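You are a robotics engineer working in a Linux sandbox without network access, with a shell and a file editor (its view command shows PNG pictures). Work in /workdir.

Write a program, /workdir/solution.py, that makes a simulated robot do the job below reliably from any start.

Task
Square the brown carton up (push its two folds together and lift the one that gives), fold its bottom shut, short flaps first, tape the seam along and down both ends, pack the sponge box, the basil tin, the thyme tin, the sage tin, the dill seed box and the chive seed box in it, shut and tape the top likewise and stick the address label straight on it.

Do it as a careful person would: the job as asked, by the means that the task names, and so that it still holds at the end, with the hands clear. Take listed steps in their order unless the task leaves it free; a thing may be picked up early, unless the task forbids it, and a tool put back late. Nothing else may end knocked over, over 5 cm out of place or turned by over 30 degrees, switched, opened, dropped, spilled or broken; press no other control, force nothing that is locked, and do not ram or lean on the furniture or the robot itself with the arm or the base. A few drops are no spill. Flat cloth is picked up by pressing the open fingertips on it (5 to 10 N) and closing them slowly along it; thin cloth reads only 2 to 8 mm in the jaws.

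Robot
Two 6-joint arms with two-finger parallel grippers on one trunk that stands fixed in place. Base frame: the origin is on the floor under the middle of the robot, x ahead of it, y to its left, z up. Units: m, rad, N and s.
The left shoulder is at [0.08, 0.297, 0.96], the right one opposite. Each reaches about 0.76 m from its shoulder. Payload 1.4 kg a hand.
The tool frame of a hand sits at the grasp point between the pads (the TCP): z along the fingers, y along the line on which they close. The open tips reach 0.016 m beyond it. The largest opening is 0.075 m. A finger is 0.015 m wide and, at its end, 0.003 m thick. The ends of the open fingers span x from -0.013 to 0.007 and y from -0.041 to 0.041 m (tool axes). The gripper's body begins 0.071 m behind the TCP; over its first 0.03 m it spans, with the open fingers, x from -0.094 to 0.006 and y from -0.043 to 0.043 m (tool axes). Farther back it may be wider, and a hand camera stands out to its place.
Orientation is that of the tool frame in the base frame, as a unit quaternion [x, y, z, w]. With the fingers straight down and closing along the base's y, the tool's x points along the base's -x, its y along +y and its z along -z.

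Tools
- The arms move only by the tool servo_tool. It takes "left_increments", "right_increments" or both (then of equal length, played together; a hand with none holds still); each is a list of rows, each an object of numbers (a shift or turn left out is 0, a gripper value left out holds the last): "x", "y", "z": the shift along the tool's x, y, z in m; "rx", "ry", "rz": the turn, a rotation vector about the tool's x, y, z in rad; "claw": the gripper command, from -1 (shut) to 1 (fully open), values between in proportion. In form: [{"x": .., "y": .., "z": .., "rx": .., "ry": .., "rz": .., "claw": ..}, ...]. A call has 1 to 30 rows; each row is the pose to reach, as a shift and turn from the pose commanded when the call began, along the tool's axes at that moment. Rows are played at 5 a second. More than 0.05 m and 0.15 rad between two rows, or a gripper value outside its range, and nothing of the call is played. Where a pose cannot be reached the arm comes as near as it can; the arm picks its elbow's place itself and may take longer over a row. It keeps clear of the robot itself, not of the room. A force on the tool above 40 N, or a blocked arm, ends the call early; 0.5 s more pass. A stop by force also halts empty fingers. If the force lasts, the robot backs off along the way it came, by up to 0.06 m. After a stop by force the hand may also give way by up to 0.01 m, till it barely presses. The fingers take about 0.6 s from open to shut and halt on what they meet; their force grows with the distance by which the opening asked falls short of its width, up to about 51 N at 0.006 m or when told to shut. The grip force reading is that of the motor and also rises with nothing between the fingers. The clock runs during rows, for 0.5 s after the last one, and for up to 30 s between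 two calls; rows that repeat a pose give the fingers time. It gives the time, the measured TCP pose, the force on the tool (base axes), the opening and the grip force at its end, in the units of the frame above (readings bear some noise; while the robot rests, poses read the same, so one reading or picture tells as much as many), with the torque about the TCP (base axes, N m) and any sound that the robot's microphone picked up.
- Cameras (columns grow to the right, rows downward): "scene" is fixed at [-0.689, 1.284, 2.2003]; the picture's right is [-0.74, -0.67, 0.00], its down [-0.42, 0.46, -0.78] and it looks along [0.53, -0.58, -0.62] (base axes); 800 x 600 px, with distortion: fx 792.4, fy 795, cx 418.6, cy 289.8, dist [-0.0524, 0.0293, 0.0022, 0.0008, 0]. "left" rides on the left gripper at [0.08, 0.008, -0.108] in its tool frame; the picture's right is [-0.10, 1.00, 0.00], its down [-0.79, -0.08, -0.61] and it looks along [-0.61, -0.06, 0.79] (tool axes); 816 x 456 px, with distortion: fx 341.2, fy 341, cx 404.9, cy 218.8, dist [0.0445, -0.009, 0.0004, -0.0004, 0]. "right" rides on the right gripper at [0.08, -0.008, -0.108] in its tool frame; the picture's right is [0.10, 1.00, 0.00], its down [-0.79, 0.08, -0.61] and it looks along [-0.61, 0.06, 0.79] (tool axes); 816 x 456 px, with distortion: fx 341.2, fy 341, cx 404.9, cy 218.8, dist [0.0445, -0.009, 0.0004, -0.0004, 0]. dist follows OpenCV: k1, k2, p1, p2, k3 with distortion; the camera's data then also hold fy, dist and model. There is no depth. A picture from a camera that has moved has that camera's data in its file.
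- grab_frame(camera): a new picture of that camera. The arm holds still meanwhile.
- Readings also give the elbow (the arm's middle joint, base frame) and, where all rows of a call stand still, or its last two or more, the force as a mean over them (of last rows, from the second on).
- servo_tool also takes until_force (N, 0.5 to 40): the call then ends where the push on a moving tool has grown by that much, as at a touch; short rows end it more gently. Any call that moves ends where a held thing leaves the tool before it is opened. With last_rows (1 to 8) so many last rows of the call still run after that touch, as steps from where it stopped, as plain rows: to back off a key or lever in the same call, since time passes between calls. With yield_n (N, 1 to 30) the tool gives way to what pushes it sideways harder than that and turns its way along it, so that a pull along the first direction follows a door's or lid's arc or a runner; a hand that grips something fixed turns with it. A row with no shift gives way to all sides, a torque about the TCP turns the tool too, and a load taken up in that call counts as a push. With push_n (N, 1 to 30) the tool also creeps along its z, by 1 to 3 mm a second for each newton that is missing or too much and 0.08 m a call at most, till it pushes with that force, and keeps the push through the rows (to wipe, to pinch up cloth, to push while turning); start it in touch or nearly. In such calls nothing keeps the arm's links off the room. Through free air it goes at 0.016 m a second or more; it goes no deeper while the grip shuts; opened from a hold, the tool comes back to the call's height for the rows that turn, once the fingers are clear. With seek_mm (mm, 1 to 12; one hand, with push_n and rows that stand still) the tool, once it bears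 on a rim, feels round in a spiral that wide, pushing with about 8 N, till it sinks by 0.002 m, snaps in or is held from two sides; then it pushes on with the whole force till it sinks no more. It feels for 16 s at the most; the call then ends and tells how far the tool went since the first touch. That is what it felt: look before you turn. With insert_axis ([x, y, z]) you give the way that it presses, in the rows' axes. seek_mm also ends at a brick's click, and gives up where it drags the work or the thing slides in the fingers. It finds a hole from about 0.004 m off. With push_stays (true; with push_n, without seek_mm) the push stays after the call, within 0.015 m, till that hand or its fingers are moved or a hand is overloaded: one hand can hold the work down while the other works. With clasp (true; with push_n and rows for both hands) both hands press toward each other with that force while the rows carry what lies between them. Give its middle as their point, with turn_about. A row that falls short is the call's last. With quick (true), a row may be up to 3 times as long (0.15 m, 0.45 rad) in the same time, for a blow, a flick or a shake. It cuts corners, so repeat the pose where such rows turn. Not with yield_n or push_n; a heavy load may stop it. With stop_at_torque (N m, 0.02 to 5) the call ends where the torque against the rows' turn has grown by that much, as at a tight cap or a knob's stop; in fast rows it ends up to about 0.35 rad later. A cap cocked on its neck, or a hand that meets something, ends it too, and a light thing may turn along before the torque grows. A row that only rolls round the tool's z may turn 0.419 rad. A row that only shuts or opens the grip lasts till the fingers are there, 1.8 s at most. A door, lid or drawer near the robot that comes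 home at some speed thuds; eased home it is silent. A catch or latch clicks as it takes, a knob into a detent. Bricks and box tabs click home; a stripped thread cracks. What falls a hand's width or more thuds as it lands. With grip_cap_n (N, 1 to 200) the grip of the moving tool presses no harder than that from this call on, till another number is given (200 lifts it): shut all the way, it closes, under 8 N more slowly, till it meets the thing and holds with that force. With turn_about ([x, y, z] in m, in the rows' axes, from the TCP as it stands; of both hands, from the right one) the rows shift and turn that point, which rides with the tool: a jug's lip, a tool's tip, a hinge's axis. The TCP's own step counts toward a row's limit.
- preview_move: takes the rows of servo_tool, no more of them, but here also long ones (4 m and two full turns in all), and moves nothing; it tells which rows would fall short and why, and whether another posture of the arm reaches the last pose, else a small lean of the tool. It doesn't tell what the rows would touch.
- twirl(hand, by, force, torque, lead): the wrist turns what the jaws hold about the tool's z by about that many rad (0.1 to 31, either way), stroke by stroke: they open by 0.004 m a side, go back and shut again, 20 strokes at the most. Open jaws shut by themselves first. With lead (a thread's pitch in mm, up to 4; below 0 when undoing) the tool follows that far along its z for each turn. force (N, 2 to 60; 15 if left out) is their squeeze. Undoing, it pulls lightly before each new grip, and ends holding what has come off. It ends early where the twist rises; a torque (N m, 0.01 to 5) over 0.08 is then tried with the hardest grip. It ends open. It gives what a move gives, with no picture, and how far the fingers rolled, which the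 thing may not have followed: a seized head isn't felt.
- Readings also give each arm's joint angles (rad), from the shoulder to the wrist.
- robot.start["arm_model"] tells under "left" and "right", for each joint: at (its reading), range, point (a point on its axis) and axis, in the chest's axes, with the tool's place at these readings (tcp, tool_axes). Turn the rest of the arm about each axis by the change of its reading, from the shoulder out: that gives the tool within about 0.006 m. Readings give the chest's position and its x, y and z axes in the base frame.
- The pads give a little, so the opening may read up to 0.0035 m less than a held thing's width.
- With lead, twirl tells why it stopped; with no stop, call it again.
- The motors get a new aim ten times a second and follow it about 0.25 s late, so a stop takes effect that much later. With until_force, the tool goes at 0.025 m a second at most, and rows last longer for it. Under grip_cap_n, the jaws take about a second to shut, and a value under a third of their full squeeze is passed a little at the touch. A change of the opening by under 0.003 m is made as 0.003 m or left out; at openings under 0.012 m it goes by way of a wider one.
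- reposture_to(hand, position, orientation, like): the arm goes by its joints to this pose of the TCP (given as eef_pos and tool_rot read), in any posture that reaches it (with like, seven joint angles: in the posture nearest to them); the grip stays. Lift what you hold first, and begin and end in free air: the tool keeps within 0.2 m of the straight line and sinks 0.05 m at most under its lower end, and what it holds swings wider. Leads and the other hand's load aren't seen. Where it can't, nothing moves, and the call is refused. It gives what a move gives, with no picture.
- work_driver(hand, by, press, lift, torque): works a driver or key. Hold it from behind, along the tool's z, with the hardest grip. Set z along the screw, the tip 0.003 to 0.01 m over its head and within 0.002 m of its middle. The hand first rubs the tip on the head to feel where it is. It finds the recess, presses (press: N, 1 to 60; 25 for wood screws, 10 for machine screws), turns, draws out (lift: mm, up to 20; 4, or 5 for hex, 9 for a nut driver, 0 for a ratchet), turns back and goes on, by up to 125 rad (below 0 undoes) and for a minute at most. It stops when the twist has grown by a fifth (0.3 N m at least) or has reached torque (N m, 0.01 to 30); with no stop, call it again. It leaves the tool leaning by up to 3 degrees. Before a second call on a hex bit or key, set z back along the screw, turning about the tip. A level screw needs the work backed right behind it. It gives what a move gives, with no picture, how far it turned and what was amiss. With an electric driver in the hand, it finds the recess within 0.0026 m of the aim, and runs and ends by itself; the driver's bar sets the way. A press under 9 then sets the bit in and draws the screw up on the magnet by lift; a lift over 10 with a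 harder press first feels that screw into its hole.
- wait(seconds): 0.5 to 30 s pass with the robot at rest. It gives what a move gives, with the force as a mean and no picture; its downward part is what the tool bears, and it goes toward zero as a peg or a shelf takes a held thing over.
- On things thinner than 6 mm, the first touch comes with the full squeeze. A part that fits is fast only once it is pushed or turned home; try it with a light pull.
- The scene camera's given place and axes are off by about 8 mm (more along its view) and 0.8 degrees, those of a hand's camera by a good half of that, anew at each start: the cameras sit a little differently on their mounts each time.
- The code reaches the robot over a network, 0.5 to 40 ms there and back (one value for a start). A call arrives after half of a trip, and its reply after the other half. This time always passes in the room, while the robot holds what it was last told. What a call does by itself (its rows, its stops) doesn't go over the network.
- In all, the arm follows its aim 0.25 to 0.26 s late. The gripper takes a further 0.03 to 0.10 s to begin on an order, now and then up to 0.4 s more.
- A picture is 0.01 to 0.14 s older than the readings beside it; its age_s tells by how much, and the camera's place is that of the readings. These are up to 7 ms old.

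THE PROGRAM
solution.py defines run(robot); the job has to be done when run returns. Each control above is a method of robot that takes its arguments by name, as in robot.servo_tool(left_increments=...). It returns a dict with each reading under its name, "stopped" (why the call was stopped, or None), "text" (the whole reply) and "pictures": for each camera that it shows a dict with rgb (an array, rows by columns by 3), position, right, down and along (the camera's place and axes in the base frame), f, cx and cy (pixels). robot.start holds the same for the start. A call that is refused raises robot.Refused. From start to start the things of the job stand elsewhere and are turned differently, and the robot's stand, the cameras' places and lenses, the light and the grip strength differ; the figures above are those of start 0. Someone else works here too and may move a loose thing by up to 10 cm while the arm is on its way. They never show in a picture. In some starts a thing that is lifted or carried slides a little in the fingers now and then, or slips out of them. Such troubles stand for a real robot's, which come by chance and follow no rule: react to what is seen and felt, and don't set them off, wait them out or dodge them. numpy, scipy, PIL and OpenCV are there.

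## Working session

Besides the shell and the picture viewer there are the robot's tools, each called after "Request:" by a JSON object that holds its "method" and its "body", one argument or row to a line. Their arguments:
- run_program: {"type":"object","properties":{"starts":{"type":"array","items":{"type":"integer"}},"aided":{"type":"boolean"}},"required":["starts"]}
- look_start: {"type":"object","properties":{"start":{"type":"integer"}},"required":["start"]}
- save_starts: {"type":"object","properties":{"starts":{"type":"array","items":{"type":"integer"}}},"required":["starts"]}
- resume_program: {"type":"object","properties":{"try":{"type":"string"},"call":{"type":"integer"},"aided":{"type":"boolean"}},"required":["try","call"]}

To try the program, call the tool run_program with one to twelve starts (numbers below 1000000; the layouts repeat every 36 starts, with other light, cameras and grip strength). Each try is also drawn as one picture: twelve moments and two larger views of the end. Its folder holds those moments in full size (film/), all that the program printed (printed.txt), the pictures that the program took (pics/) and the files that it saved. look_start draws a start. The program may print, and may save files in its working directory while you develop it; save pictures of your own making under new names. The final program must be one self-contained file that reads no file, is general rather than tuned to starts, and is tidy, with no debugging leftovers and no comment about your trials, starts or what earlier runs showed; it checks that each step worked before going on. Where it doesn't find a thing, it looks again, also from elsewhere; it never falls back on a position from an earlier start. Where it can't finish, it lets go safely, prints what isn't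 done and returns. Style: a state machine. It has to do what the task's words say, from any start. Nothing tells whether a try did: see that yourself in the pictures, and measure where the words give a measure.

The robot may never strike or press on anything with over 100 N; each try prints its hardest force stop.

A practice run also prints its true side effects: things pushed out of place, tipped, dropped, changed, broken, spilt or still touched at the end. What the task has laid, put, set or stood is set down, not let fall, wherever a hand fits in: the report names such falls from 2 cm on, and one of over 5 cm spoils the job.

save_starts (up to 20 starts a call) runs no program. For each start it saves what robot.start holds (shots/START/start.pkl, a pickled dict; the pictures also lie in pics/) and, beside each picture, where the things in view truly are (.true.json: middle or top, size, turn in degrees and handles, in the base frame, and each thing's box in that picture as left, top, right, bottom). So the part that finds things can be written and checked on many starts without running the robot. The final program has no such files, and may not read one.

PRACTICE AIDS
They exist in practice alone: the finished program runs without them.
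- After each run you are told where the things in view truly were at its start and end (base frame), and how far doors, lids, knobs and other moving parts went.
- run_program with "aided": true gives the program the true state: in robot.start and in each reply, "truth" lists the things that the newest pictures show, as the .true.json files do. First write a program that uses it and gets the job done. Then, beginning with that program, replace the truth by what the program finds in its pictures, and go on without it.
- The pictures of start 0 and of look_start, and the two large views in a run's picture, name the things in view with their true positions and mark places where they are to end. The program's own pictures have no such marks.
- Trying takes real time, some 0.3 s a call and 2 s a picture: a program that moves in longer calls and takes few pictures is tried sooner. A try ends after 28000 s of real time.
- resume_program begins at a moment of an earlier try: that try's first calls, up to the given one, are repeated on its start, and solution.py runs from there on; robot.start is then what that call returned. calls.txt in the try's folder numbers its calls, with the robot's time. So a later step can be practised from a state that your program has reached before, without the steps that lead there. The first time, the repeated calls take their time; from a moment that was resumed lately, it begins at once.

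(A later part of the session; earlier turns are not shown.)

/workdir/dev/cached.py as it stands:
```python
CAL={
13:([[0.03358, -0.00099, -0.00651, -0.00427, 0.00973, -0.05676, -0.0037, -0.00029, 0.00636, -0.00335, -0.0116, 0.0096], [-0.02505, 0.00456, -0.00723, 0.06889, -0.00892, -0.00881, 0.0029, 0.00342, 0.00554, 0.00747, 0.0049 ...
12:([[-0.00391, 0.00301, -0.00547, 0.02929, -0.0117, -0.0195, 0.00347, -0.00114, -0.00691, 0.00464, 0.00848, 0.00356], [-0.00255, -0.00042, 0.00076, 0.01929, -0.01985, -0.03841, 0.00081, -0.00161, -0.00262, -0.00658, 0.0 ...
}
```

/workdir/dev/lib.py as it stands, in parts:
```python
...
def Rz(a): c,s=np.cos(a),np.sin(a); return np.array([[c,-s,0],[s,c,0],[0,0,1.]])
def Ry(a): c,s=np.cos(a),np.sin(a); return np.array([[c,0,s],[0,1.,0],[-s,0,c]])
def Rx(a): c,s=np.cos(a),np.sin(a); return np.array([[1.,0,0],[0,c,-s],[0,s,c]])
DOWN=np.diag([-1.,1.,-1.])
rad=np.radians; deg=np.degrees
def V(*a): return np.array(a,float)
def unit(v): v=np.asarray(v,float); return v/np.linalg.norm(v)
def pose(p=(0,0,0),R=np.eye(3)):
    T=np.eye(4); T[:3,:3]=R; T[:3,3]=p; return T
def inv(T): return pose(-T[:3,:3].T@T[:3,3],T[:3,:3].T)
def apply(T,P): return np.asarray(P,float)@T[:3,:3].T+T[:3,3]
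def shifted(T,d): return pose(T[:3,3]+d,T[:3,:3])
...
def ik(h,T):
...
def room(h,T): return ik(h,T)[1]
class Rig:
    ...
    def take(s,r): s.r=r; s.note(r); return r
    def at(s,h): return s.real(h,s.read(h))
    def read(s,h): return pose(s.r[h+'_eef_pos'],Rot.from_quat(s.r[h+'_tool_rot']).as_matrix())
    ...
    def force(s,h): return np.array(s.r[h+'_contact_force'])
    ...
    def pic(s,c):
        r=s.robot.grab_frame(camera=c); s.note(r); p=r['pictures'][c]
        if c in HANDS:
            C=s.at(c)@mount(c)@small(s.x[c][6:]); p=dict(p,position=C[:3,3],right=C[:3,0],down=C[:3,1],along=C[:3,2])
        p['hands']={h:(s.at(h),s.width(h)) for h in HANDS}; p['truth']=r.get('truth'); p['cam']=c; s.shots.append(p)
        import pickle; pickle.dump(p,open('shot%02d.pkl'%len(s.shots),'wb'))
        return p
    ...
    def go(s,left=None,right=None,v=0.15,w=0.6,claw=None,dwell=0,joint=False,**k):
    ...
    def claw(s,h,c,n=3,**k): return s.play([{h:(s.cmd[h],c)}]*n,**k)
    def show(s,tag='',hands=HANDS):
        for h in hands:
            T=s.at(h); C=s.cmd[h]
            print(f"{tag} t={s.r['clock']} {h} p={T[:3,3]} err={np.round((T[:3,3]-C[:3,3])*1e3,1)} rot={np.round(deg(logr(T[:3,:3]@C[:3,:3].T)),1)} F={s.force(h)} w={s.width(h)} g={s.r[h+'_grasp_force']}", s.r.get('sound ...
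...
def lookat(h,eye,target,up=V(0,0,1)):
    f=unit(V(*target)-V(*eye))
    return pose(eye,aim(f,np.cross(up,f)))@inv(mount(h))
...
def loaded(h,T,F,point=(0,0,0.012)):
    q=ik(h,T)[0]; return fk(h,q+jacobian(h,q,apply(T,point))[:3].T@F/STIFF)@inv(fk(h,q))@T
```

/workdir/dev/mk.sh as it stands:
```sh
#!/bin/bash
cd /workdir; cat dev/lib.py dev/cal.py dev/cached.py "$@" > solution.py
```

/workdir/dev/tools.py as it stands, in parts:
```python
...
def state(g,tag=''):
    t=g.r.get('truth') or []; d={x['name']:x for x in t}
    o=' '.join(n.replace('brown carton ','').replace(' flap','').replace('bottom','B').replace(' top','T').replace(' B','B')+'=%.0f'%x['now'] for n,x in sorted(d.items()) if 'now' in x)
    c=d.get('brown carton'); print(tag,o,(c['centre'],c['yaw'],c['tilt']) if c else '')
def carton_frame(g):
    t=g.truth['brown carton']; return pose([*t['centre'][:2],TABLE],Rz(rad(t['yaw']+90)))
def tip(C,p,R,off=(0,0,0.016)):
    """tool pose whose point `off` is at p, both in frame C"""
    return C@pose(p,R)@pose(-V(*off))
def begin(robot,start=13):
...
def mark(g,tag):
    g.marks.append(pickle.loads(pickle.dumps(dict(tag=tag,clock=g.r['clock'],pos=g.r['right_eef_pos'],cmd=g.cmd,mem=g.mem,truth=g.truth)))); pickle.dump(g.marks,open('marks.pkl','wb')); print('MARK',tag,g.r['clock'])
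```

Request:
{"method": "run_program", "body": {
  "starts": [13],
  "aided": true
}}

```text
start 13: the program ran to its end; ended at 37 s after 25 calls; force stops 0; side effects: carton is still touched; carton right is still touched; carton back is still touched; picture: runs/014_start13/film.png
truly, at the start (base frame, m): brown carton middle [0.397, 0.074, 0.742], turned -80.0 degrees; sponge box middle [0.458, 0.271, 0.77], turned 175.0 degrees; brown carton inside top [0.353, 0.067, 0.818], turned -80.0 degrees; basil tin middle [0.385, 0.453, 0.765], turned 164.0 degrees; thyme tin middle [0.373, 0.366, 0.765], turned 172.0 degrees; sage tin middle [0.361, 0.279, 0.765], turned -180.0 degrees; dill seed box middle [0.482, 0.442, 0.761], turned 169.0 degrees; chive seed box middle [0.471, 0.36, 0.761], turned 172.0 degrees; address label middle [0.402, -0.449, 0.824], turned -90.0 degrees; brown carton front bottom flap middle [0.309, 0.059, 0.742], turned to 0.0 degrees (shut 90.0, open 0.0); brown carton left bottom flap middle [0.307, 0.094, 0.748], turned to 0.0 degrees (shut 90.0, open 0.0); brown carton back bottom flap middle [0.334, -0.089, 0.751], turned to 0.0 degrees (shut 90.0, open 0.0); goods board middle [0.423, 0.359, 0.744], turned 172.0 degrees; brown carton left wall middle [0.391, 0.109, 0.748], turned to 2.0 degrees (shut 90.0, open 0.0); brown carton back wall middle [0.422, -0.074, 0.751], turned to 178.0 degrees (shut 90.0, open 0.0); brown carton left top flap middle [0.474, 0.123, 0.748], turned to 0.0 degrees (shut 90.0, open 0.0)
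truly, at the end (base frame, m): brown carton middle [0.391, 0.084, 0.742], turned -81.0 degrees; sponge box middle [0.458, 0.272, 0.77], turned 175.0 degrees; brown carton inside top [0.347, 0.077, 0.818], turned -81.0 degrees; basil tin middle [0.385, 0.453, 0.765], turned 164.0 degrees; thyme tin middle [0.373, 0.366, 0.765], turned 172.0 degrees; sage tin middle [0.362, 0.279, 0.765], turned -180.0 degrees; dill seed box middle [0.482, 0.442, 0.761], turned 170.0 degrees; chive seed box middle [0.471, 0.361, 0.761], turned 172.0 degrees; address label middle [0.402, -0.449, 0.824], turned -90.0 degrees; brown carton left wall middle [0.383, 0.133, 0.788], turned to 34.9 degrees (shut 90.0, open 0.0); brown carton right wall middle [0.416, -0.087, 0.785], turned to 34.9 degrees (shut 90.0, open 0.0); brown carton left bottom flap middle [0.299, 0.12, 0.788], turned to 0.0 degrees (shut 90.0, open 0.0); brown carton back wall middle [0.409, -0.038, 0.831], turned to 145.1 degrees (shut 90.0, open 0.0); brown carton right top flap middle [0.5, -0.074, 0.785], turned to -0.0 degrees (shut 90.0, open 0.0); brown carton left top flap middle [0.467, 0.146, 0.788], turned to 0.0 degrees (shut 90.0, open 0.0); brown carton right bottom flap middle [0.332, -0.099, 0.785], turned to -0.0 degrees (shut 90.0, open 0.0)
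truly, parts that move: brown carton front bottom flap turns from 90 (shut) to 0 (open) degrees: 0 at the start, 0 to 0 on the way, 0 at the end; brown carton left bottom flap turns from 90 (shut) to 0 (open) degrees: 0 at the start, 0 to 0 on the way, 0 at the end; brown carton back bottom flap turns from 90 (shut) to 0 (open) degrees: 0 at the start, 0 to 0 on the way, 0 at the end; brown carton left wall turns from 90 (shut) to 0 (open) degrees: 2 at the start, 2 to 93.2 on the way, 34.9 at the end; brown carton back wall turns from 90 (shut) to 0 (open) degrees: 178 at the start, 86.8 to 178 on the way, 145.1 at the end; brown carton left top flap turns from 90 (shut) to 0 (open) degrees: 0 at the start, 0 to 0 on the way, 0 at the end; brown carton back top flap turns from 90 (shut) to 0 (open) degrees: 0 at the start, 0 to 0 on the way, 0 at the end; brown carton right wall turns from 90 (shut) to 0 (open) degrees: 24.7 at the start, 24.7 to 93.2 on the way, 34.9 at the end
 backT=0 back wall=178 frontB=0 leftB=0 leftT=0 left wall=2 ([0.393, 0.087, 0.742], -81.0, 0)
9 17 [8.2] [-5.7 16.4 -0.2] [  2.4 -15.3  -1. ] [-10.  104.6   6.3] [ -10.3 -255.2   27.2] [0.393, 0.082, 0.742] -81.0 0
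15 18 [14.9] [-3.5 15.8 -1.7] [  3.8 -16.7   1.3] [ -9.8 103.6   7. ] [  -9.4 -252.7   43.7] [0.393, 0.081, 0.743] -81.0 0
25 18 [24.7] [-5.6 16.3 -1.8] [  3.  -17.5   2.4] [ -9.3 103.    7.7] [  -8.6 -245.3   67.2] [0.394, 0.081, 0.743] -81.0 1
35 16 [37.0] [-5.7 15.7  0.3] [  4.6 -15.7   7.9] [ -9.1 103.1   7.3] [  -7.4 -230.3   93. ] [0.393, 0.081, 0.744] -81.0 1
45 13 [50.9] [-1.1 13.6 -3.6] [  4.5 -11.8   9.4] [ -9.8 103.9   6.9] [  -6.7 -207.8  118.2] [0.393, 0.08, 0.744] -80.0 1
55 10 [62.0] [ 0.1  8.6 -1.9] [ 2.3 -7.7  6. ] [ -9.5 104.9   6.7] [  -5.9 -186.2  135. ] [0.393, 0.08, 0.744] -80.0 1
65 8 [72.0] [ 2.2  5.8 -4. ] [ 1.3 -3.7  3.7] [ -9.5 104.8   5.5] [  -6.6 -164.3  146.6] [0.392, 0.079, 0.744] -81.0 1
75 7 [83.0] [ 0.3  3.7 -2.8] [ 0.3 -2.3  2.7] [ -9.4 102.9   6.8] [  -8.4 -140.7  153.9] [0.391, 0.076, 0.745] -81.0 2
85 6 [93.2] [ 1.5  2.3 -3.2] [-0.5 -2.9  2.1] [ -8.4 101.7   8. ] [  -9.7 -117.2  156.2] [0.392, 0.074, 0.746] -82.0 2
75 0 [76.3] [-1.2 -0.2 -1. ] [-4.2 -1.9  1.4] [-11.1 111.    1.9] [  -9.3 -148.9  151. ] [0.391, 0.082, 0.742] -82.0 0
65 0 [66.3] [-0.8  0.6 -1.2] [-0.5 -1.3  3.1] [-11.  111.1   1.9] [ -10.3 -173.   141.9] [0.391, 0.082, 0.742] -82.0 0
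55 0 [55.1] [-0.9  0.1 -0.9] [-0.9 -1.5  2. ] [-11.  111.2   1.9] [ -10.9 -197.6  127.6] [0.391, 0.083, 0.742] -82.0 0
45 0 [45.1] [-0.3  0.5 -0.9] [-3.2 -1.2  1.1] [-11.  111.2   1.9] [ -11.3 -217.7  110.7] [0.391, 0.083, 0.742] -82.0 0
35 0 [34.9] [ 0.6  0.6 -0.9] [-1.  -0.5  3.3] [-10.9 111.3   1.8] [ -11.6 -234.2   90.3] [0.391, 0.084, 0.742] -81.0 0
 back wall=145 leftB=0 leftT=0 left wall=35 rightB=-0 rightT=-0 right wall=35 ([0.391, 0.084, 0.742], -81.0, 0)
```

```bash
cd /workdir; python dev/sm.py 014 -s 0.8
```

```text
(no output)
```

View /tmp/m.png

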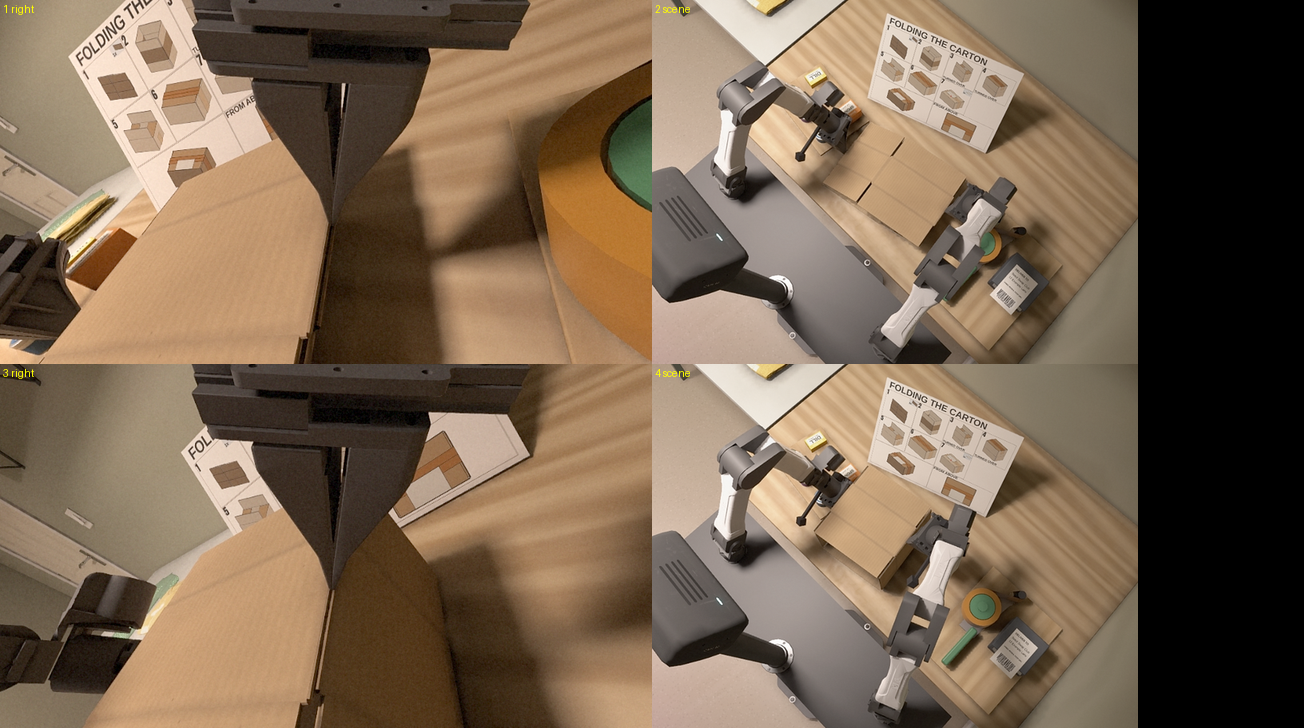

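```bash
cd /workdir; cat > dev/e6.py <<'EOF'
RL=Ry(-0.15)@DOWN
def square0(g):
    C=carton_frame(g)
    def fold(y,z,F,t,h): return loaded(h,tip(C,(-0.01,y,z),Rx(t)@RL),C[:3,:3]@V(*F))
    R=lambda y,z,f=0,t=0.5:fold(y,z,(0,f,0),t,'right')
    L=lambda y,z,f=0,t=0.5:fold(y,z,(0,-f,0),-t,'left')
    g.go(left=L(0.14,0.1),right=R(-0.275,0.1,0,0),joint=True,claw=-1)
    g.go(left=L(0.14,0.003),right=R(-0.275,0.004,0,0),v=0.08)
    g.go(right=R(-0.245,0.004,1,0),v=0.03); g.go(right=R(-0.255,0.004,0,0.4),v=0.03)
    C=carton_frame(g)
    zl,zr=0.002,0.007
    g.go(left=L(0.117,zl),right=R(-0.267,zr),v=0.03,dwell=1)
    g.go(left=L(0.112,zl,4),right=R(-0.262,zr,4),v=0.03,dwell=1)
    g.go(left=L(0.112,zl,12),right=R(-0.262,zr+0.008,12),v=0.03,dwell=2)
    def arc(a,f):
        a=rad(a); s=0; c=V(0,-0.11-0.152*np.cos(a),0.002+0.152*np.sin(a)); d=unit(V(0,0.112,0.002)-c)
        return fold(0.112+s,zl,-d*f,-0.5,'left'),fold(c[1]+s,c[2],d*f,0.5+0.1*a,'right')
    P=[arc(a,f) for a,f in ((9,17),(15,18),(25,17),(35,14),(45,10),(55,7),(65,5),(75,3))]
    g.go(left=[p[0] for p in P],right=[p[1] for p in P],v=0.04,dwell=2)
    g.mem['C']=C; state(g); mark(g,'75')
def run(robot):
    g=begin(robot); square0(g); C=g.mem['C']
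    def fold(y,z,F,t,h): return loaded(h,tip(C,(-0.01,y,z),Rx(t)@RL),C[:3,:3]@V(*F))
    def arc(a,f,dy=0):
        a=rad(a); c=V(0,-0.11-0.152*np.cos(a),0.002+0.152*np.sin(a)); d=unit(V(0,0.112,0.002)-c)
        return fold(c[1]+dy,c[2],d*f,0.5+0.1*a,'right')
    g.go(right=arc(88,2),v=0.04,dwell=2); state(g,'88')
    g.go(right=shifted(arc(88,0,-0.1),V(0,0,0.06)),v=0.24); state(g,'rel')
    for i in range(3): g.take(robot.wait(seconds=3)); g.pic('scene'); state(g,'wait')
EOF
dev/mk.sh dev/tools.py dev/e6.py
```

```text
(no output)
```

Request:
{"method": "run_program", "body": {
  "starts": [13],
  "aided": true
}}

```text
start 13: the program ran to its end; ended at 32 s after 16 calls; force stops 0; side effects: carton left is still touched; picture: runs/015_start13/film.png
truly, at the start (base frame, m): brown carton middle [0.397, 0.074, 0.742], turned -80.0 degrees; sponge box middle [0.458, 0.271, 0.77], turned 175.0 degrees; brown carton inside top [0.353, 0.067, 0.818], turned -80.0 degrees; basil tin middle [0.385, 0.453, 0.765], turned 164.0 degrees; thyme tin middle [0.373, 0.366, 0.765], turned 172.0 degrees; sage tin middle [0.361, 0.279, 0.765], turned -180.0 degrees; dill seed box middle [0.482, 0.442, 0.761], turned 169.0 degrees; chive seed box middle [0.471, 0.36, 0.761], turned 172.0 degrees; address label middle [0.402, -0.449, 0.824], turned -90.0 degrees; brown carton front bottom flap middle [0.309, 0.059, 0.742], turned to 0.0 degrees (shut 90.0, open 0.0); brown carton left bottom flap middle [0.307, 0.094, 0.748], turned to 0.0 degrees (shut 90.0, open 0.0); brown carton back bottom flap middle [0.334, -0.089, 0.751], turned to 0.0 degrees (shut 90.0, open 0.0); goods board middle [0.423, 0.359, 0.744], turned 172.0 degrees; brown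 carton left wall middle [0.391, 0.109, 0.748], turned to 2.0 degrees (shut 90.0, open 0.0); brown carton back wall middle [0.422, -0.074, 0.751], turned to 178.0 degrees (shut 90.0, open 0.0); brown carton left top flap middle [0.474, 0.123, 0.748], turned to 0.0 degrees (shut 90.0, open 0.0)
truly, at the end (base frame, m): brown carton middle [0.391, 0.077, 0.742], turned -81.0 degrees; sponge box middle [0.458, 0.272, 0.77], turned 175.0 degrees; brown carton inside top [0.347, 0.069, 0.819], turned -81.0 degrees; basil tin middle [0.385, 0.453, 0.765], turned 164.0 degrees; thyme tin middle [0.373, 0.366, 0.765], turned 172.0 degrees; sage tin middle [0.362, 0.279, 0.765], turned -180.0 degrees; dill seed box middle [0.482, 0.442, 0.761], turned 170.0 degrees; chive seed box middle [0.471, 0.361, 0.761], turned 172.0 degrees; address label middle [0.402, -0.449, 0.824], turned -90.0 degrees; brown carton left wall middle [0.384, 0.123, 0.785], turned to 31.5 degrees (shut 90.0, open 0.0); brown carton left bottom flap middle [0.3, 0.11, 0.785], turned to 0.0 degrees (shut 90.0, open 0.0); brown carton left top flap middle [0.468, 0.137, 0.785], turned to 0.0 degrees (shut 90.0, open 0.0); brown carton front bottom flap middle [0.304, 0.063, 0.742], turned to 0.1 degrees (shut 90.0, open 0.0); brown carton front top flap middle [0.479, 0.091, 0.743], turned to 0.6 degrees (shut 90.0, open 0.0); brown carton back wall middle [0.412, -0.05, 0.824], turned to 148.5 degrees (shut 90.0, open 0.0); goods board middle [0.423, 0.359, 0.744], turned 172.0 degrees
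truly, parts that move: brown carton front bottom flap turns from 90 (shut) to 0 (open) degrees: 0 at the start, 0 to 0.1 on the way, 0.1 at the end; brown carton left bottom flap turns from 90 (shut) to 0 (open) degrees: 0 at the start, 0 to 0 on the way, 0 at the end; brown carton back bottom flap turns from 90 (shut) to 0 (open) degrees: 0 at the start, 0 to 0 on the way, 0 at the end; brown carton left wall turns from 90 (shut) to 0 (open) degrees: 2 at the start, 2 to 90.4 on the way, 31.5 at the end; brown carton back wall turns from 90 (shut) to 0 (open) degrees: 178 at the start, 89.6 to 178 on the way, 148.5 at the end; brown carton left top flap turns from 90 (shut) to 0 (open) degrees: 0 at the start, 0 to 0 on the way, 0 at the end; brown carton back top flap turns from 90 (shut) to 0 (open) degrees: 0 at the start, 0 to 0 on the way, 0 at the end; brown carton front top flap turns from 90 (shut) to 0 (open) degrees: 0.6 at the start, 0.6 to 0.6 on the way, 0.6 at the end
 backB=0 backT=0 back wall=103 frontB=0 leftB=0 leftT=0 left wall=77 ([0.391, 0.082, 0.743], -80.0, 1)
MARK 75 17.9
88 backB=0 backT=0 back wall=90 frontB=0 leftB=0 leftT=0 left wall=90 ([0.389, 0.081, 0.743], -81.0, 1)
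rel back wall=148 frontB=0 frontT=1 leftB=0 leftT=0 left wall=32 ([0.391, 0.077, 0.742], -81.0, 0)
wait back wall=148 frontB=0 frontT=1 leftB=0 leftT=0 left wall=32 ([0.391, 0.077, 0.742], -81.0, 0)
wait back wall=148 frontB=0 frontT=1 leftB=0 leftT=0 left wall=32 ([0.391, 0.077, 0.742], -81.0, 0)
wait back wall=148 frontB=0 frontT=1 leftB=0 leftT=0 left wall=32 ([0.391, 0.077, 0.742], -81.0, 0)
```

```bash
cd /workdir; cat runs/015_start13/calls.txt | tr '\n' ';'; python - <<'EOF'
s=open('/workdir/dev/e6.py').read()
s=s[:s.index('def run(')]
open('/workdir/dev/sq.py','w').write(s)
EOF
cat > dev/e6.py <<'EOF'
def run(robot):
    g=begin(robot); C=g.mem['C']
    def fold(y,z,F,t,h): return loaded(h,tip(C,(-0.01,y,z),Rx(t)@RL),C[:3,:3]@V(*F))
    def arc(a,F,dy=0):
        a=rad(a); c=V(0,-0.11-0.152*np.cos(a),0.002+0.152*np.sin(a))
        return fold(c[1]+dy,c[2],(0,*F),0.63,'right')
    def rep(tag):
        c=g.truth['brown carton']; print(tag,[t['now'] for t in g.r['truth'] if t['name'].endswith('wall')][:1],g.force('right'),(apply(inv(C)@g.at('right'),(0,0,0.016))*1e3).round(1),c['centre'],c['yaw'],c['tilt'])
    s=-0.12
    g.go(left=fold(0.112+s,0.003,(0,-3,0),-0.5,'left'),right=arc(75,(3,-1),s),v=0.05); rep('shift')
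    g.go(right=arc(88,(3,-3),s),v=0.04); rep(88)
    g.go(right=arc(88,(3,-10),s),v=0.04); rep(88)
    g.go(left=[fold(0.15+s,0.03,(0,0,0),-0.5,'left'),fold(0.26,0.2,(0,0,0),-0.5,'left')],v=0.1); rep('left off')
    for a,F in ((100,(2,-9)),(112,(1,-7)),(125,(0,-5)),(140,(0,-4)),(150,(0,-3))):
        g.go(right=arc(a,F,s),v=0.05); rep(a)
    g.pic('scene'); g.pic('right')
    for a in (135,120,105,90,75):
        g.go(right=shifted(arc(a,(0,0),s),V(0,-0.003,0.005)),v=0.06); rep(a)
    g.go(right=shifted(g.cmd['right'],V(0,-0.08,0.05))); g.pic('scene'); state(g); mark(g,'over')
EOF
dev/mk.sh dev/tools.py dev/sq.py dev/e6.py
```

```text
1 2.6 s servo_tool;2 4.6 s servo_tool;3 6.4 s servo_tool;4 7.7 s servo_tool;5 8.9 s servo_tool;6 10.3 s servo_tool;7 12.2 s servo_tool;8 17.9 s servo_tool;9 19.9 s servo_tool;10 21.1 s servo_tool;11 24.7 s wait;12 24.7 s grab_frame;13 28.2 s wait;14 28.3 s grab_frame;15 31.8 s wait;16 31.9 s grab_frame;
```

Request:
{"method": "resume_program", "body": {
  "try": "015_start13",
  "call": 8,
  "aided": true
}}

```text
start 13: the program ran to its end; ended at 43 s after 18 calls; force stops 0; side effects: none; picture: runs/016_start13/film.png
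truly, at the start (base frame, m): brown carton middle [0.397, 0.074, 0.742], turned -80.0 degrees; sponge box middle [0.458, 0.271, 0.77], turned 175.0 degrees; brown carton inside top [0.353, 0.067, 0.818], turned -80.0 degrees; basil tin middle [0.385, 0.453, 0.765], turned 164.0 degrees; thyme tin middle [0.373, 0.366, 0.765], turned 172.0 degrees; sage tin middle [0.361, 0.279, 0.765], turned -180.0 degrees; dill seed box middle [0.482, 0.442, 0.761], turned 169.0 degrees; chive seed box middle [0.471, 0.36, 0.761], turned 172.0 degrees; address label middle [0.402, -0.449, 0.824], turned -90.0 degrees; brown carton front bottom flap middle [0.309, 0.059, 0.742], turned to 0.0 degrees (shut 90.0, open 0.0); brown carton left bottom flap middle [0.307, 0.094, 0.748], turned to 0.0 degrees (shut 90.0, open 0.0); brown carton back bottom flap middle [0.334, -0.089, 0.751], turned to 0.0 degrees (shut 90.0, open 0.0); goods board middle [0.423, 0.359, 0.744], turned 172.0 degrees; brown carton left wall middle [0.391, 0.109, 0.748], turned to 2.0 degrees (shut 90.0, open 0.0); brown carton back wall middle [0.422, -0.074, 0.751], turned to 178.0 degrees (shut 90.0, open 0.0); brown carton left top flap middle [0.474, 0.123, 0.748], turned to 0.0 degrees (shut 90.0, open 0.0)
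truly, at the end (base frame, m): brown carton middle [0.409, -0.024, 0.742], turned -82.0 degrees; sponge box middle [0.458, 0.272, 0.77], turned 175.0 degrees; brown carton inside top [0.365, -0.03, 0.818], turned -82.0 degrees; basil tin middle [0.385, 0.453, 0.765], turned 164.0 degrees; thyme tin middle [0.373, 0.366, 0.765], turned 172.0 degrees; sage tin middle [0.362, 0.279, 0.765], turned -180.0 degrees; dill seed box middle [0.482, 0.442, 0.761], turned 170.0 degrees; chive seed box middle [0.471, 0.361, 0.761], turned 172.0 degrees; address label middle [0.402, -0.449, 0.824], turned -90.0 degrees; green tape gun middle [0.406, -0.313, 0.778], turned 0.0 degrees; brown carton right wall middle [0.426, -0.141, 0.818], turned to 85.0 degrees (shut 90.0, open 0.0); brown carton right bottom flap middle [0.342, -0.153, 0.818], turned to -0.0 degrees (shut 90.0, open 0.0); brown carton right top flap middle [0.51, -0.13, 0.818], turned to -0.0 degrees (shut 90.0, open 0.0); goods board middle [0.423, 0.359, 0.744], turned 172.0 degrees; tape board middle [0.407, -0.381, 0.744], turned -90.0 degrees; label feeder middle [0.428, -0.449, 0.786], turned -90.0 degrees
truly, parts that move: brown carton front bottom flap turns from 90 (shut) to 0 (open) degrees: 0 at the start, 0 to 0.1 on the way, 0.1 at the end; brown carton left bottom flap turns from 90 (shut) to 0 (open) degrees: 0 at the start, 0 to 0 on the way, 0 at the end; brown carton back bottom flap turns from 90 (shut) to 0 (open) degrees: 0 at the start, 0 to 0 on the way, 0 at the end; brown carton left wall turns from 90 (shut) to 0 (open) degrees: 2 at the start, 2 to 135.1 on the way, 135.1 at the end; brown carton back wall turns from 90 (shut) to 0 (open) degrees: 178 at the start, 45 to 178 on the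 way, 95 at the end; brown carton left top flap turns from 90 (shut) to 0 (open) degrees: 0 at the start, 0 to 0 on the way, 0 at the end; brown carton back top flap turns from 90 (shut) to 0 (open) degrees: 0 at the start, 0 to 0 on the way, 0 at the end; brown carton front top flap turns from 90 (shut) to 0 (open) degrees: 0 at the start, 0 to 0.1 on the way, 0.1 at the end
resumed /workdir/runs/015_start13/marks.pkl 75
shift [77.7] [-4.5 -1.6  1.1] [ -12.2 -265.2  151.5] [0.41, -0.035, 0.744] -82.0 1
88 [90.9] [ 4.4 -2.1  3.8] [ -10.4 -231.3  155.9] [0.41, -0.035, 0.744] -82.0 1
88 [90.4] [ 2.9 -1.6 11.5] [ -10.8 -234.2  153.8] [0.41, -0.035, 0.744] -82.0 1
left off [90.7] [ 2.3 -1.5 10.1] [ -10.9 -234.1  153.8] [0.41, -0.035, 0.742] -82.0 0
100 [78.2] [ 4.3 -0.5  8.2] [ -14.2 -202.   151.5] [0.41, -0.035, 0.742] -82.0 0
112 [66.1] [-0.5 -0.5  6.2] [ -13.1 -172.9  142.6] [0.41, -0.035, 0.742] -82.0 0
125 [52.9] [-0.8  0.1  5. ] [ -11.4 -143.2  125.9] [0.41, -0.035, 0.742] -82.0 0
140 [45.0] [ 2.  -7.9 18.6] [ -10.5 -111.   110.2] [0.41, -0.022, 0.742] -82.0 0
150 [45.0] [  0.7 -11.7  27.3] [ -7.9 -84.8 105.3] [0.41, 0.005, 0.742] -82.0 0
135 [132.4] [0.5 1.8 0.5] [ -10.8 -117.3  118.6] [0.408, -0.02, 0.742] -82.0 0
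120 [117.7] [ 0.   1.5 -0.6] [ -10.1 -152.9  140.6] [0.409, -0.024, 0.742] -82.0 0
105 [102.3] [-2.2  0.1 -0.6] [ -11.  -190.5  153.7] [0.409, -0.024, 0.742] -82.0 0
90 [85.7] [-5.3  0.2 -0.9] [  -9.9 -232.5  159.4] [0.409, -0.024, 0.742] -82.0 0
75 [85.0] [-7.   1.6 -1.3] [ -10.1 -273.6  154.1] [0.409, -0.024, 0.742] -82.0 0
 rightB=-0 rightT=-0 right wall=85 ([0.409, -0.024, 0.742], -82.0, 0)
MARK over 42.6
```

```bash
cd /workdir
cat > dev/e7.py <<'EOF'
def run(robot):
    g=begin(robot); G=V(0.407,-0.313,0.778)
    g.go(left=pose((0.3,0.35,1.0),DOWN),joint=True)
    for eye,tg in (((0.50,-0.33,0.93),(0.535,-0.345,0.80)),((0.52,-0.20,0.90),(0.535,-0.345,0.78)),((0.42,-0.34,0.98),(0.50,-0.34,0.78)),((0.25,-0.24,0.92),(0.36,-0.33,0.78))):
        best=max((lookat('right',eye,tg,up=V(np.cos(a),np.sin(a),0)*0.7+V(0,0,0.3)) for a in np.arange(0,6.28,0.2)),key=lambda T:min(room('right',T),0.2)*0.1+min(T[2,3],0.84))
        print(best[:3,3],room('right',best))
        if best[2,3]<0.825 or room('right',best)<0: continue
        g.go(right=[shifted(g.cmd['right'],V(0,0,0.03)),shifted(best,V(0,0,0.03)),best],joint=True,claw=1); g.pic('right')
    print(g.truth['green tape gun'])
    T=pose((0.335,-0.33,0.775),DOWN)
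    g.go(right=[shifted(g.cmd['right'],V(0,0,0.05)),shifted(T,V(0,0,0.1))],joint=True); g.go(right=T,v=0.1); g.pic('right')
    g.claw('right',-1,5); g.show('grip',['right']); mark(g,'grip')
    g.go(right=shifted(T,V(0,0,0.12)),v=0.08,dwell=3); g.show('lift',['right']); print(g.r['right_wrist_torque'],g.truth['green tape gun']); g.pic('right'); g.pic('scene')
    mark(g,'lift')
EOF
dev/mk.sh dev/tools.py dev/e7.py
```

```text
(no output)
```

Request:
{"method": "run_program", "body": {
  "starts": [13],
  "aided": true
}}

```text
start 13: the program ran to its end; ended at 19 s after 12 calls; force stops 1, the hardest at 40 N; side effects: pa gun is still touched; picture: runs/017_start13/film.png
truly, at the start (base frame, m): brown carton middle [0.397, 0.074, 0.742], turned -80.0 degrees; sponge box middle [0.458, 0.271, 0.77], turned 175.0 degrees; brown carton inside top [0.353, 0.067, 0.818], turned -80.0 degrees; basil tin middle [0.385, 0.453, 0.765], turned 164.0 degrees; thyme tin middle [0.373, 0.366, 0.765], turned 172.0 degrees; sage tin middle [0.361, 0.279, 0.765], turned -180.0 degrees; dill seed box middle [0.482, 0.442, 0.761], turned 169.0 degrees; chive seed box middle [0.471, 0.36, 0.761], turned 172.0 degrees; address label middle [0.402, -0.449, 0.824], turned -90.0 degrees; brown carton front bottom flap middle [0.309, 0.059, 0.742], turned to 0.0 degrees (shut 90.0, open 0.0); brown carton left bottom flap middle [0.307, 0.094, 0.748], turned to 0.0 degrees (shut 90.0, open 0.0); brown carton back bottom flap middle [0.334, -0.089, 0.751], turned to 0.0 degrees (shut 90.0, open 0.0); goods board middle [0.423, 0.359, 0.744], turned 172.0 degrees; brown carton left wall middle [0.391, 0.109, 0.748], turned to 2.0 degrees (shut 90.0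, open 0.0); brown carton back wall middle [0.422, -0.074, 0.751], turned to 178.0 degrees (shut 90.0, open 0.0); brown carton left top flap middle [0.474, 0.123, 0.748], turned to 0.0 degrees (shut 90.0, open 0.0)
truly, at the end (base frame, m): brown carton middle [0.397, 0.074, 0.742], turned -80.0 degrees; sponge box middle [0.458, 0.271, 0.77], turned 175.0 degrees; brown carton inside top [0.353, 0.067, 0.818], turned -80.0 degrees; basil tin middle [0.385, 0.453, 0.765], turned 164.0 degrees; thyme tin middle [0.373, 0.366, 0.765], turned 172.0 degrees; sage tin middle [0.361, 0.279, 0.765], turned -180.0 degrees; dill seed box middle [0.482, 0.442, 0.761], turned 169.0 degrees; chive seed box middle [0.471, 0.36, 0.761], turned 172.0 degrees; address label middle [0.402, -0.449, 0.824], turned -90.0 degrees; green tape gun middle [0.404, -0.314, 0.881], turned 1.0 degrees; tape board middle [0.407, -0.381, 0.744], turned -90.0 degrees; label feeder middle [0.428, -0.449, 0.786], turned -90.0 degrees; brown carton right bottom flap middle [0.344, -0.123, 0.744], turned to -0.0 degrees (shut 90.0, open 0.0); brown carton right wall middle [0.428, -0.109, 0.744], turned to 2.0 degrees (shut 90.0, open 0.0); brown carton back bottom flap middle [0.334, -0.089, 0.751], turned to 0.0 degrees (shut 90.0, open 0.0); goods board middle [0.423, 0.359, 0.744], turned 172.0 degrees
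truly, parts that move: brown carton front bottom flap turns from 90 (shut) to 0 (open) degrees: 0 at the start, 0 to 0 on the way, 0 at the end; brown carton left bottom flap turns from 90 (shut) to 0 (open) degrees: 0 at the start, 0 to 0 on the way, 0 at the end; brown carton back bottom flap turns from 90 (shut) to 0 (open) degrees: 0 at the start, 0 to 0 on the way, 0 at the end; brown carton left wall turns from 90 (shut) to 0 (open) degrees: 2 at the start, 2 to 2 on the way, 2 at the end; brown carton back wall turns from 90 (shut) to 0 (open) degrees: 178 at the start, 178 to 178 on the way, 178 at the end; brown carton left top flap turns from 90 (shut) to 0 (open) degrees: 0 at the start, 0 to 0 on the way, 0 at the end; brown carton back top flap turns from 90 (shut) to 0 (open) degrees: 0 at the start, 0 to 0 on the way, 0 at the end; brown carton right wall turns from 90 (shut) to 0 (open) degrees: 2 at the start, 2 to 2 on the way, 2 at the end
[ 0.5351 -0.3471  0.8014] 0.42500666600312753
[ 0.5317 -0.3018  0.813 ] 0.23794433203116228
[ 0.4682 -0.3413  0.8545] 0.21727547599446373
[ 0.3241 -0.3026  0.827 ] 0.20625330275275466
{'name': 'green tape gun', 'centre': [0.39, -0.319, 0.778], 'size': [0.307, 0.125, 0.058], 'yaw': 9.0, 'tilt': 0, 'foot_top_z': [0.749, 0.807], 'handles': [[0.3, -0.351, 0.778]]}
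  STOP 14.8 stopped in row 5 (right hand): the force on the tool passed its limit at 40 N (the readings are from after the stop); the commanded pose is now the measured one []
grip t=16.8 right p=[ 0.3261 -0.3241  0.7913] err=[ 0.1 -1.7 -0.2] rot=[-0.4 -0.1 -0.1] F=[0.4 0.3 0.3] w=0.0219 g=51.1 
MARK grip 16.8
lift t=19.4 right p=[ 0.3337 -0.3293  0.8939] err=[-1.3  0.7 -1.1] rot=[-0.4  0.6 -0.1] F=[ 3.4 -1.2 -4.2] w=0.0219 g=51.3 
[-0.07, 0.26, 0.0] {'name': 'green tape gun', 'centre': [0.404, -0.314, 0.881], 'size': [0.307, 0.125, 0.058], 'yaw': 1.0, 'tilt': 1, 'foot_top_z': [0.849, 0.912], 'handles': [[0.311, -0.333, 0.88]]}
MARK lift 19.4
```

```bash
cd /workdir; python dev/sm.py 017 -g 0.55
```

```text
(no output)
```

View /tmp/m.png

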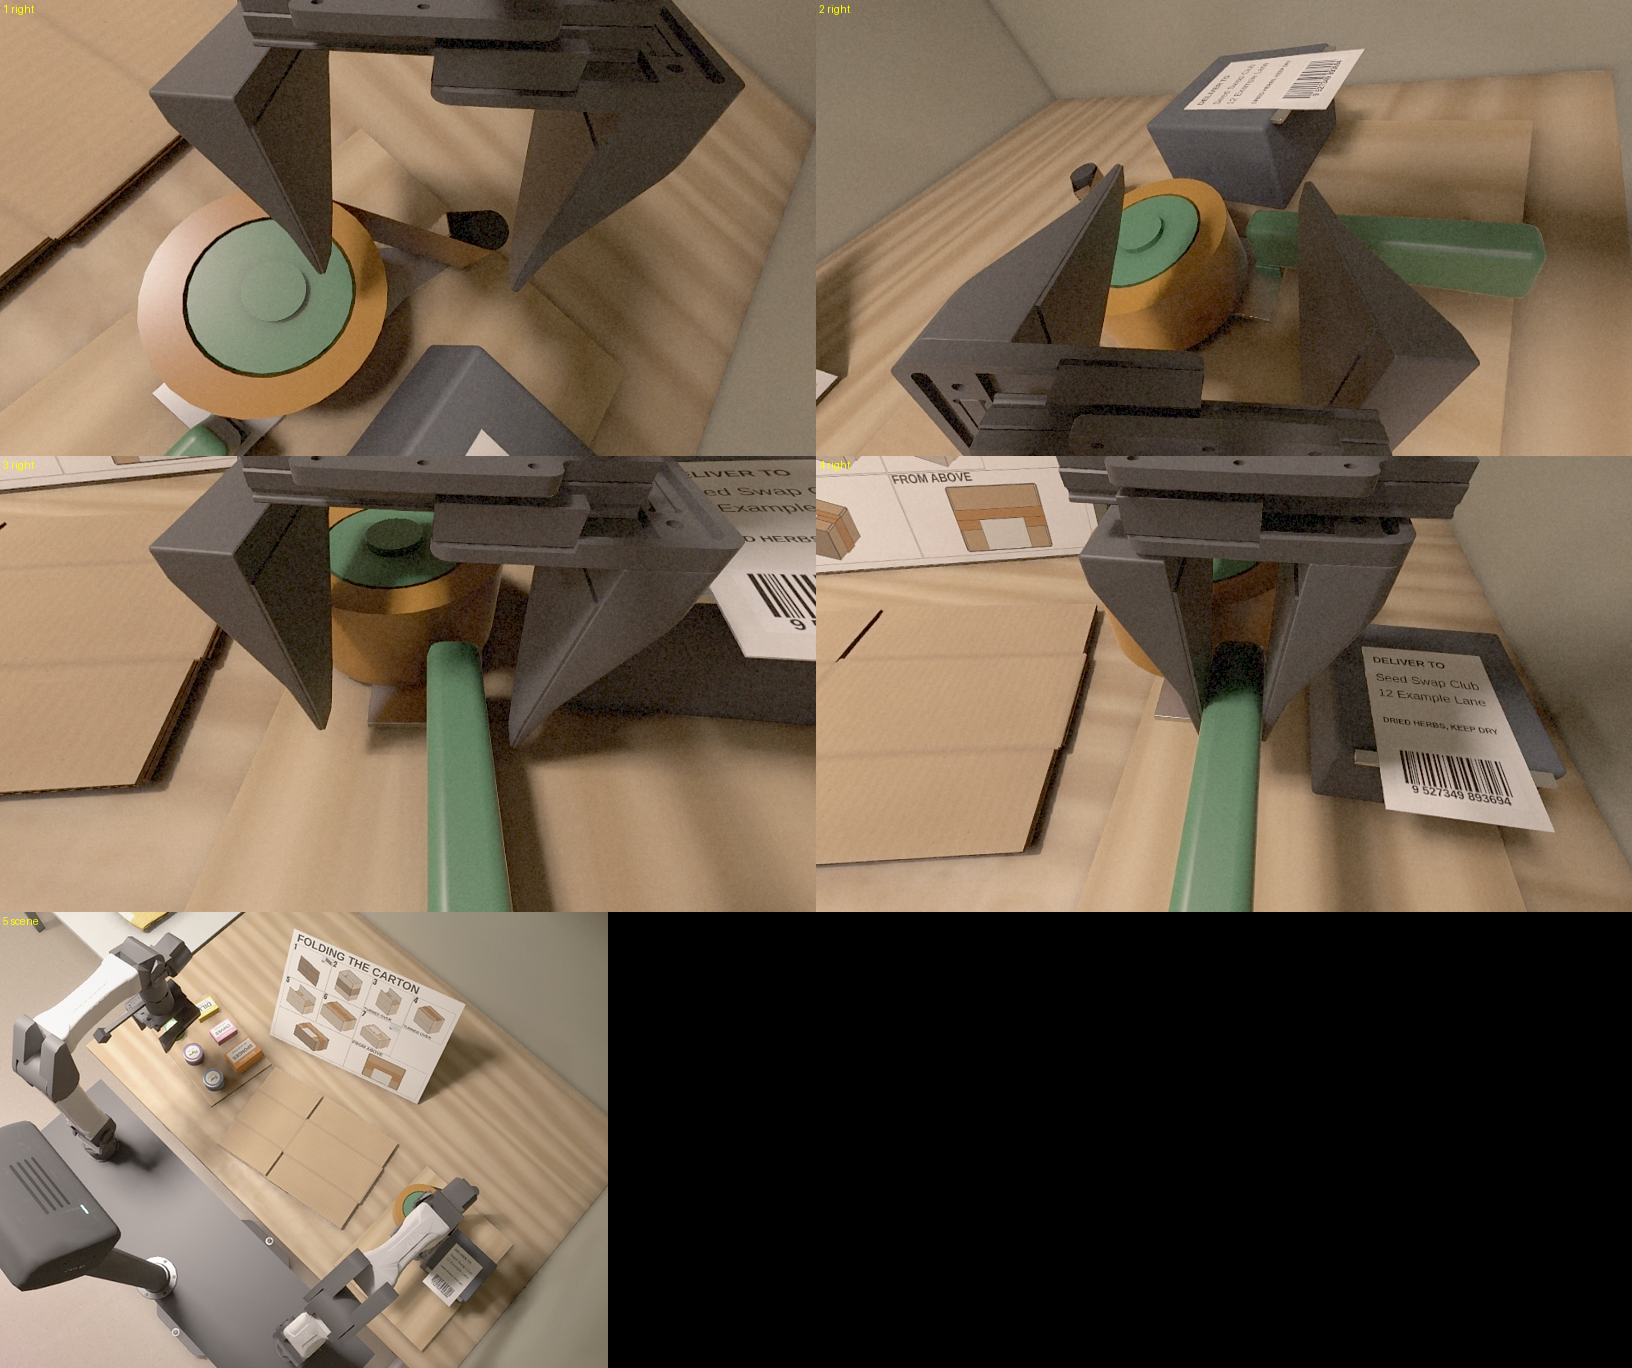

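```bash
cd /workdir; cat > dev/e7.py <<'EOF'
def view(g,h,eye,tg,ups=None):
    c=[lookat(h,eye,tg,up=V(np.cos(a),np.sin(a),0)*0.7+V(0,0,0.3)) for a in np.arange(0,6.28,0.1)] if ups is None else [lookat(h,eye,tg,up=V(*ups))]
    return max(c,key=lambda T:min(room(h,T),0.2)*0.1+min(T[2,3],1.2))
def run(robot):
    g=begin(robot); G=pose((0.407,-0.313,0.778))
    T=pose((0.345,-0.33,0.775),DOWN); g.mem['grip']=inv(T)@G
    g.go(left=pose((0.3,0.35,1.0),DOWN),right=shifted(T,V(0,0,0.1)),joint=True,claw={'right':0.4}); g.go(right=T,v=0.1)
    g.claw('right',-1,5); g.show('grip',['right'])
    g.go(right=shifted(T,V(0,0,0.13)),v=0.08,dwell=3); g.pic('right'); print(g.r['right_wrist_torque'],g.truth['green tape gun'],g.at('right')@g.mem['grip']); mark(g,'lift')
    # hang it nose down, roll axis along x
    G=pose((0.42,-0.02,1.0),np.column_stack([(0,0,-1),(0,1,0),(1,0,0)])@Rx(np.pi))
    G=pose((0.42,-0.05,0.86),Rz(1.3)); T=G@inv(g.mem['grip']); print(ik('right',T))
    g.go(right=[shifted(T,V(0,0,0.04)),T],joint=True)
    for eye,tg in (((0.135,-0.035,0.21),(0.135,-0.035,0)),((0.30,-0.035,0.1),(0.13,-0.035,0)),((0.2,0.12,0.1),(0.13,-0.03,0)),((0.25,-0.15,0.12),(0.13,-0.04,0))):
        L=view(g,'left',apply(G,eye),apply(G,tg)); print(apply(inv(G),L[:3,3]),room('left',L))
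        if room('left',L)<0: continue
        g.go(left=[shifted(g.cmd['left'],V(0,0,0.03)),shifted(L,V(0,0,0.03)),L],joint=True); g.pic('left')
    g.mem['G']=g.at('right')@g.mem['grip']; mark(g,'seen')
EOF
dev/mk.sh dev/tools.py dev/e7.py
```

```text
(no output)
```

Request:
{"method": "run_program", "body": {
  "starts": [13],
  "aided": true
}}

```text
start 13: the program ran to its end; ended at 33 s after 14 calls; force stops 1, the hardest at 40 N; side effects: pa gun is still touched; picture: runs/018_start13/film.png
truly, at the start (base frame, m): brown carton middle [0.397, 0.074, 0.742], turned -80.0 degrees; sponge box middle [0.458, 0.271, 0.77], turned 175.0 degrees; brown carton inside top [0.353, 0.067, 0.818], turned -80.0 degrees; basil tin middle [0.385, 0.453, 0.765], turned 164.0 degrees; thyme tin middle [0.373, 0.366, 0.765], turned 172.0 degrees; sage tin middle [0.361, 0.279, 0.765], turned -180.0 degrees; dill seed box middle [0.482, 0.442, 0.761], turned 169.0 degrees; chive seed box middle [0.471, 0.36, 0.761], turned 172.0 degrees; address label middle [0.402, -0.449, 0.824], turned -90.0 degrees; brown carton front bottom flap middle [0.309, 0.059, 0.742], turned to 0.0 degrees (shut 90.0, open 0.0); brown carton left bottom flap middle [0.307, 0.094, 0.748], turned to 0.0 degrees (shut 90.0, open 0.0); brown carton back bottom flap middle [0.334, -0.089, 0.751], turned to 0.0 degrees (shut 90.0, open 0.0); goods board middle [0.423, 0.359, 0.744], turned 172.0 degrees; brown carton left wall middle [0.391, 0.109, 0.748], turned to 2.0 degrees (shut 90.0, open 0.0); brown carton back wall middle [0.422, -0.074, 0.751], turned to 178.0 degrees (shut 90.0, open 0.0); brown carton left top flap middle [0.474, 0.123, 0.748], turned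 to 0.0 degrees (shut 90.0, open 0.0)
truly, at the end (base frame, m): sponge box middle [0.458, 0.271, 0.77], turned 175.0 degrees; brown carton inside top [0.353, 0.067, 0.818], turned -80.0 degrees; thyme tin middle [0.373, 0.366, 0.765], turned 172.0 degrees; sage tin middle [0.361, 0.279, 0.765], turned -180.0 degrees; dill seed box middle [0.482, 0.442, 0.761], turned 169.0 degrees; address label middle [0.402, -0.449, 0.824], turned -90.0 degrees; green tape gun middle [0.427, -0.071, 0.837], turned 76.0 degrees; brown carton back wall middle [0.422, -0.074, 0.751], turned to 178.0 degrees (shut 90.0, open 0.0); brown carton right top flap middle [0.511, -0.094, 0.744], turned to -0.0 degrees (shut 90.0, open 0.0); brown carton back top flap middle [0.509, -0.059, 0.751], turned to 0.0 degrees (shut 90.0, open 0.0); brown carton back bottom flap middle [0.334, -0.089, 0.751], turned to 0.0 degrees (shut 90.0, open 0.0); brown carton left top flap middle [0.474, 0.123, 0.748], turned to 0.0 degrees (shut 90.0, open 0.0); brown carton left wall middle [0.391, 0.109, 0.748], turned to 2.0 degrees (shut 90.0, open 0.0); brown carton front top flap middle [0.484, 0.089, 0.742], turned to 0.0 degrees (shut 90.0, open 0.0); brown carton left bottom flap middle [0.307, 0.094, 0.748], turned to 0.0 degrees (shut 90.0, open 0.0); brown carton front bottom flap middle [0.309, 0.059, 0.742], turned to 0.0 degrees (shut 90.0, open 0.0)
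truly, parts that move: brown carton front bottom flap turns from 90 (shut) to 0 (open) degrees: 0 at the start, 0 to 0 on the way, 0 at the end; brown carton left bottom flap turns from 90 (shut) to 0 (open) degrees: 0 at the start, 0 to 0 on the way, 0 at the end; brown carton back bottom flap turns from 90 (shut) to 0 (open) degrees: 0 at the start, 0 to 0 on the way, 0 at the end; brown carton left wall turns from 90 (shut) to 0 (open) degrees: 2 at the start, 2 to 2 on the way, 2 at the end; brown carton back wall turns from 90 (shut) to 0 (open) degrees: 178 at the start, 178 to 178 on the way, 178 at the end; brown carton left top flap turns from 90 (shut) to 0 (open) degrees: 0 at the start, 0 to 0 on the way, 0 at the end; brown carton back top flap turns from 90 (shut) to 0 (open) degrees: 0 at the start, 0 to 0 on the way, 0 at the end; brown carton right bottom flap turns from 90 (shut) to 0 (open) degrees: -0 at the start, -0 to -0 on the way, -0 at the end
  STOP 5.4 stopped in row 5 (right hand): the force on the tool passed its limit at 40 N (the readings are from after the stop); the commanded pose is now the measured one []
grip t=7.3 right p=[ 0.343  -0.329   0.7956] err=[ 0.2 -0.9  0.3] rot=[-0.2 -0.2 -0.1] F=[ 3.2 -0.8 -0.3] w=0.0219 g=51.0 
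[-0.11, 0.25, 0.0] {'name': 'green tape gun', 'centre': [0.403, -0.315, 0.886], 'size': [0.307, 0.125, 0.058], 'yaw': 1.0, 'tilt': 1, 'foot_top_z': [0.854, 0.917], 'handles': [[0.31, -0.334, 0.885]]} [[ 1.      0.0018  0.0046  0.4028]
 [-0.0018  1.      0.0026 -0.3136]
 [-0.0046 -0.0026  1.      0.9061]
 [ 0.      0.      0.      1.    ]]
MARK lift 9.9
(array([ 0.5506,  0.7085,  1.3555,  1.0775,  1.5708, -0.7494]), np.float64(0.4584536335943399))
[ 0.1327 -0.0352  0.0756] 0.21334497721452794
[ 0.1851 -0.0364  0.0303] 0.2397605050416558
[0.1493 0.0162 0.0314] 0.3508103239188535
[ 0.1687 -0.0786  0.0403] -0.20269302342732276
MARK seen 32.8
```

```bash
cd /workdir; python dev/sm.py 018 -g 0.55
```

```text
(no output)
```

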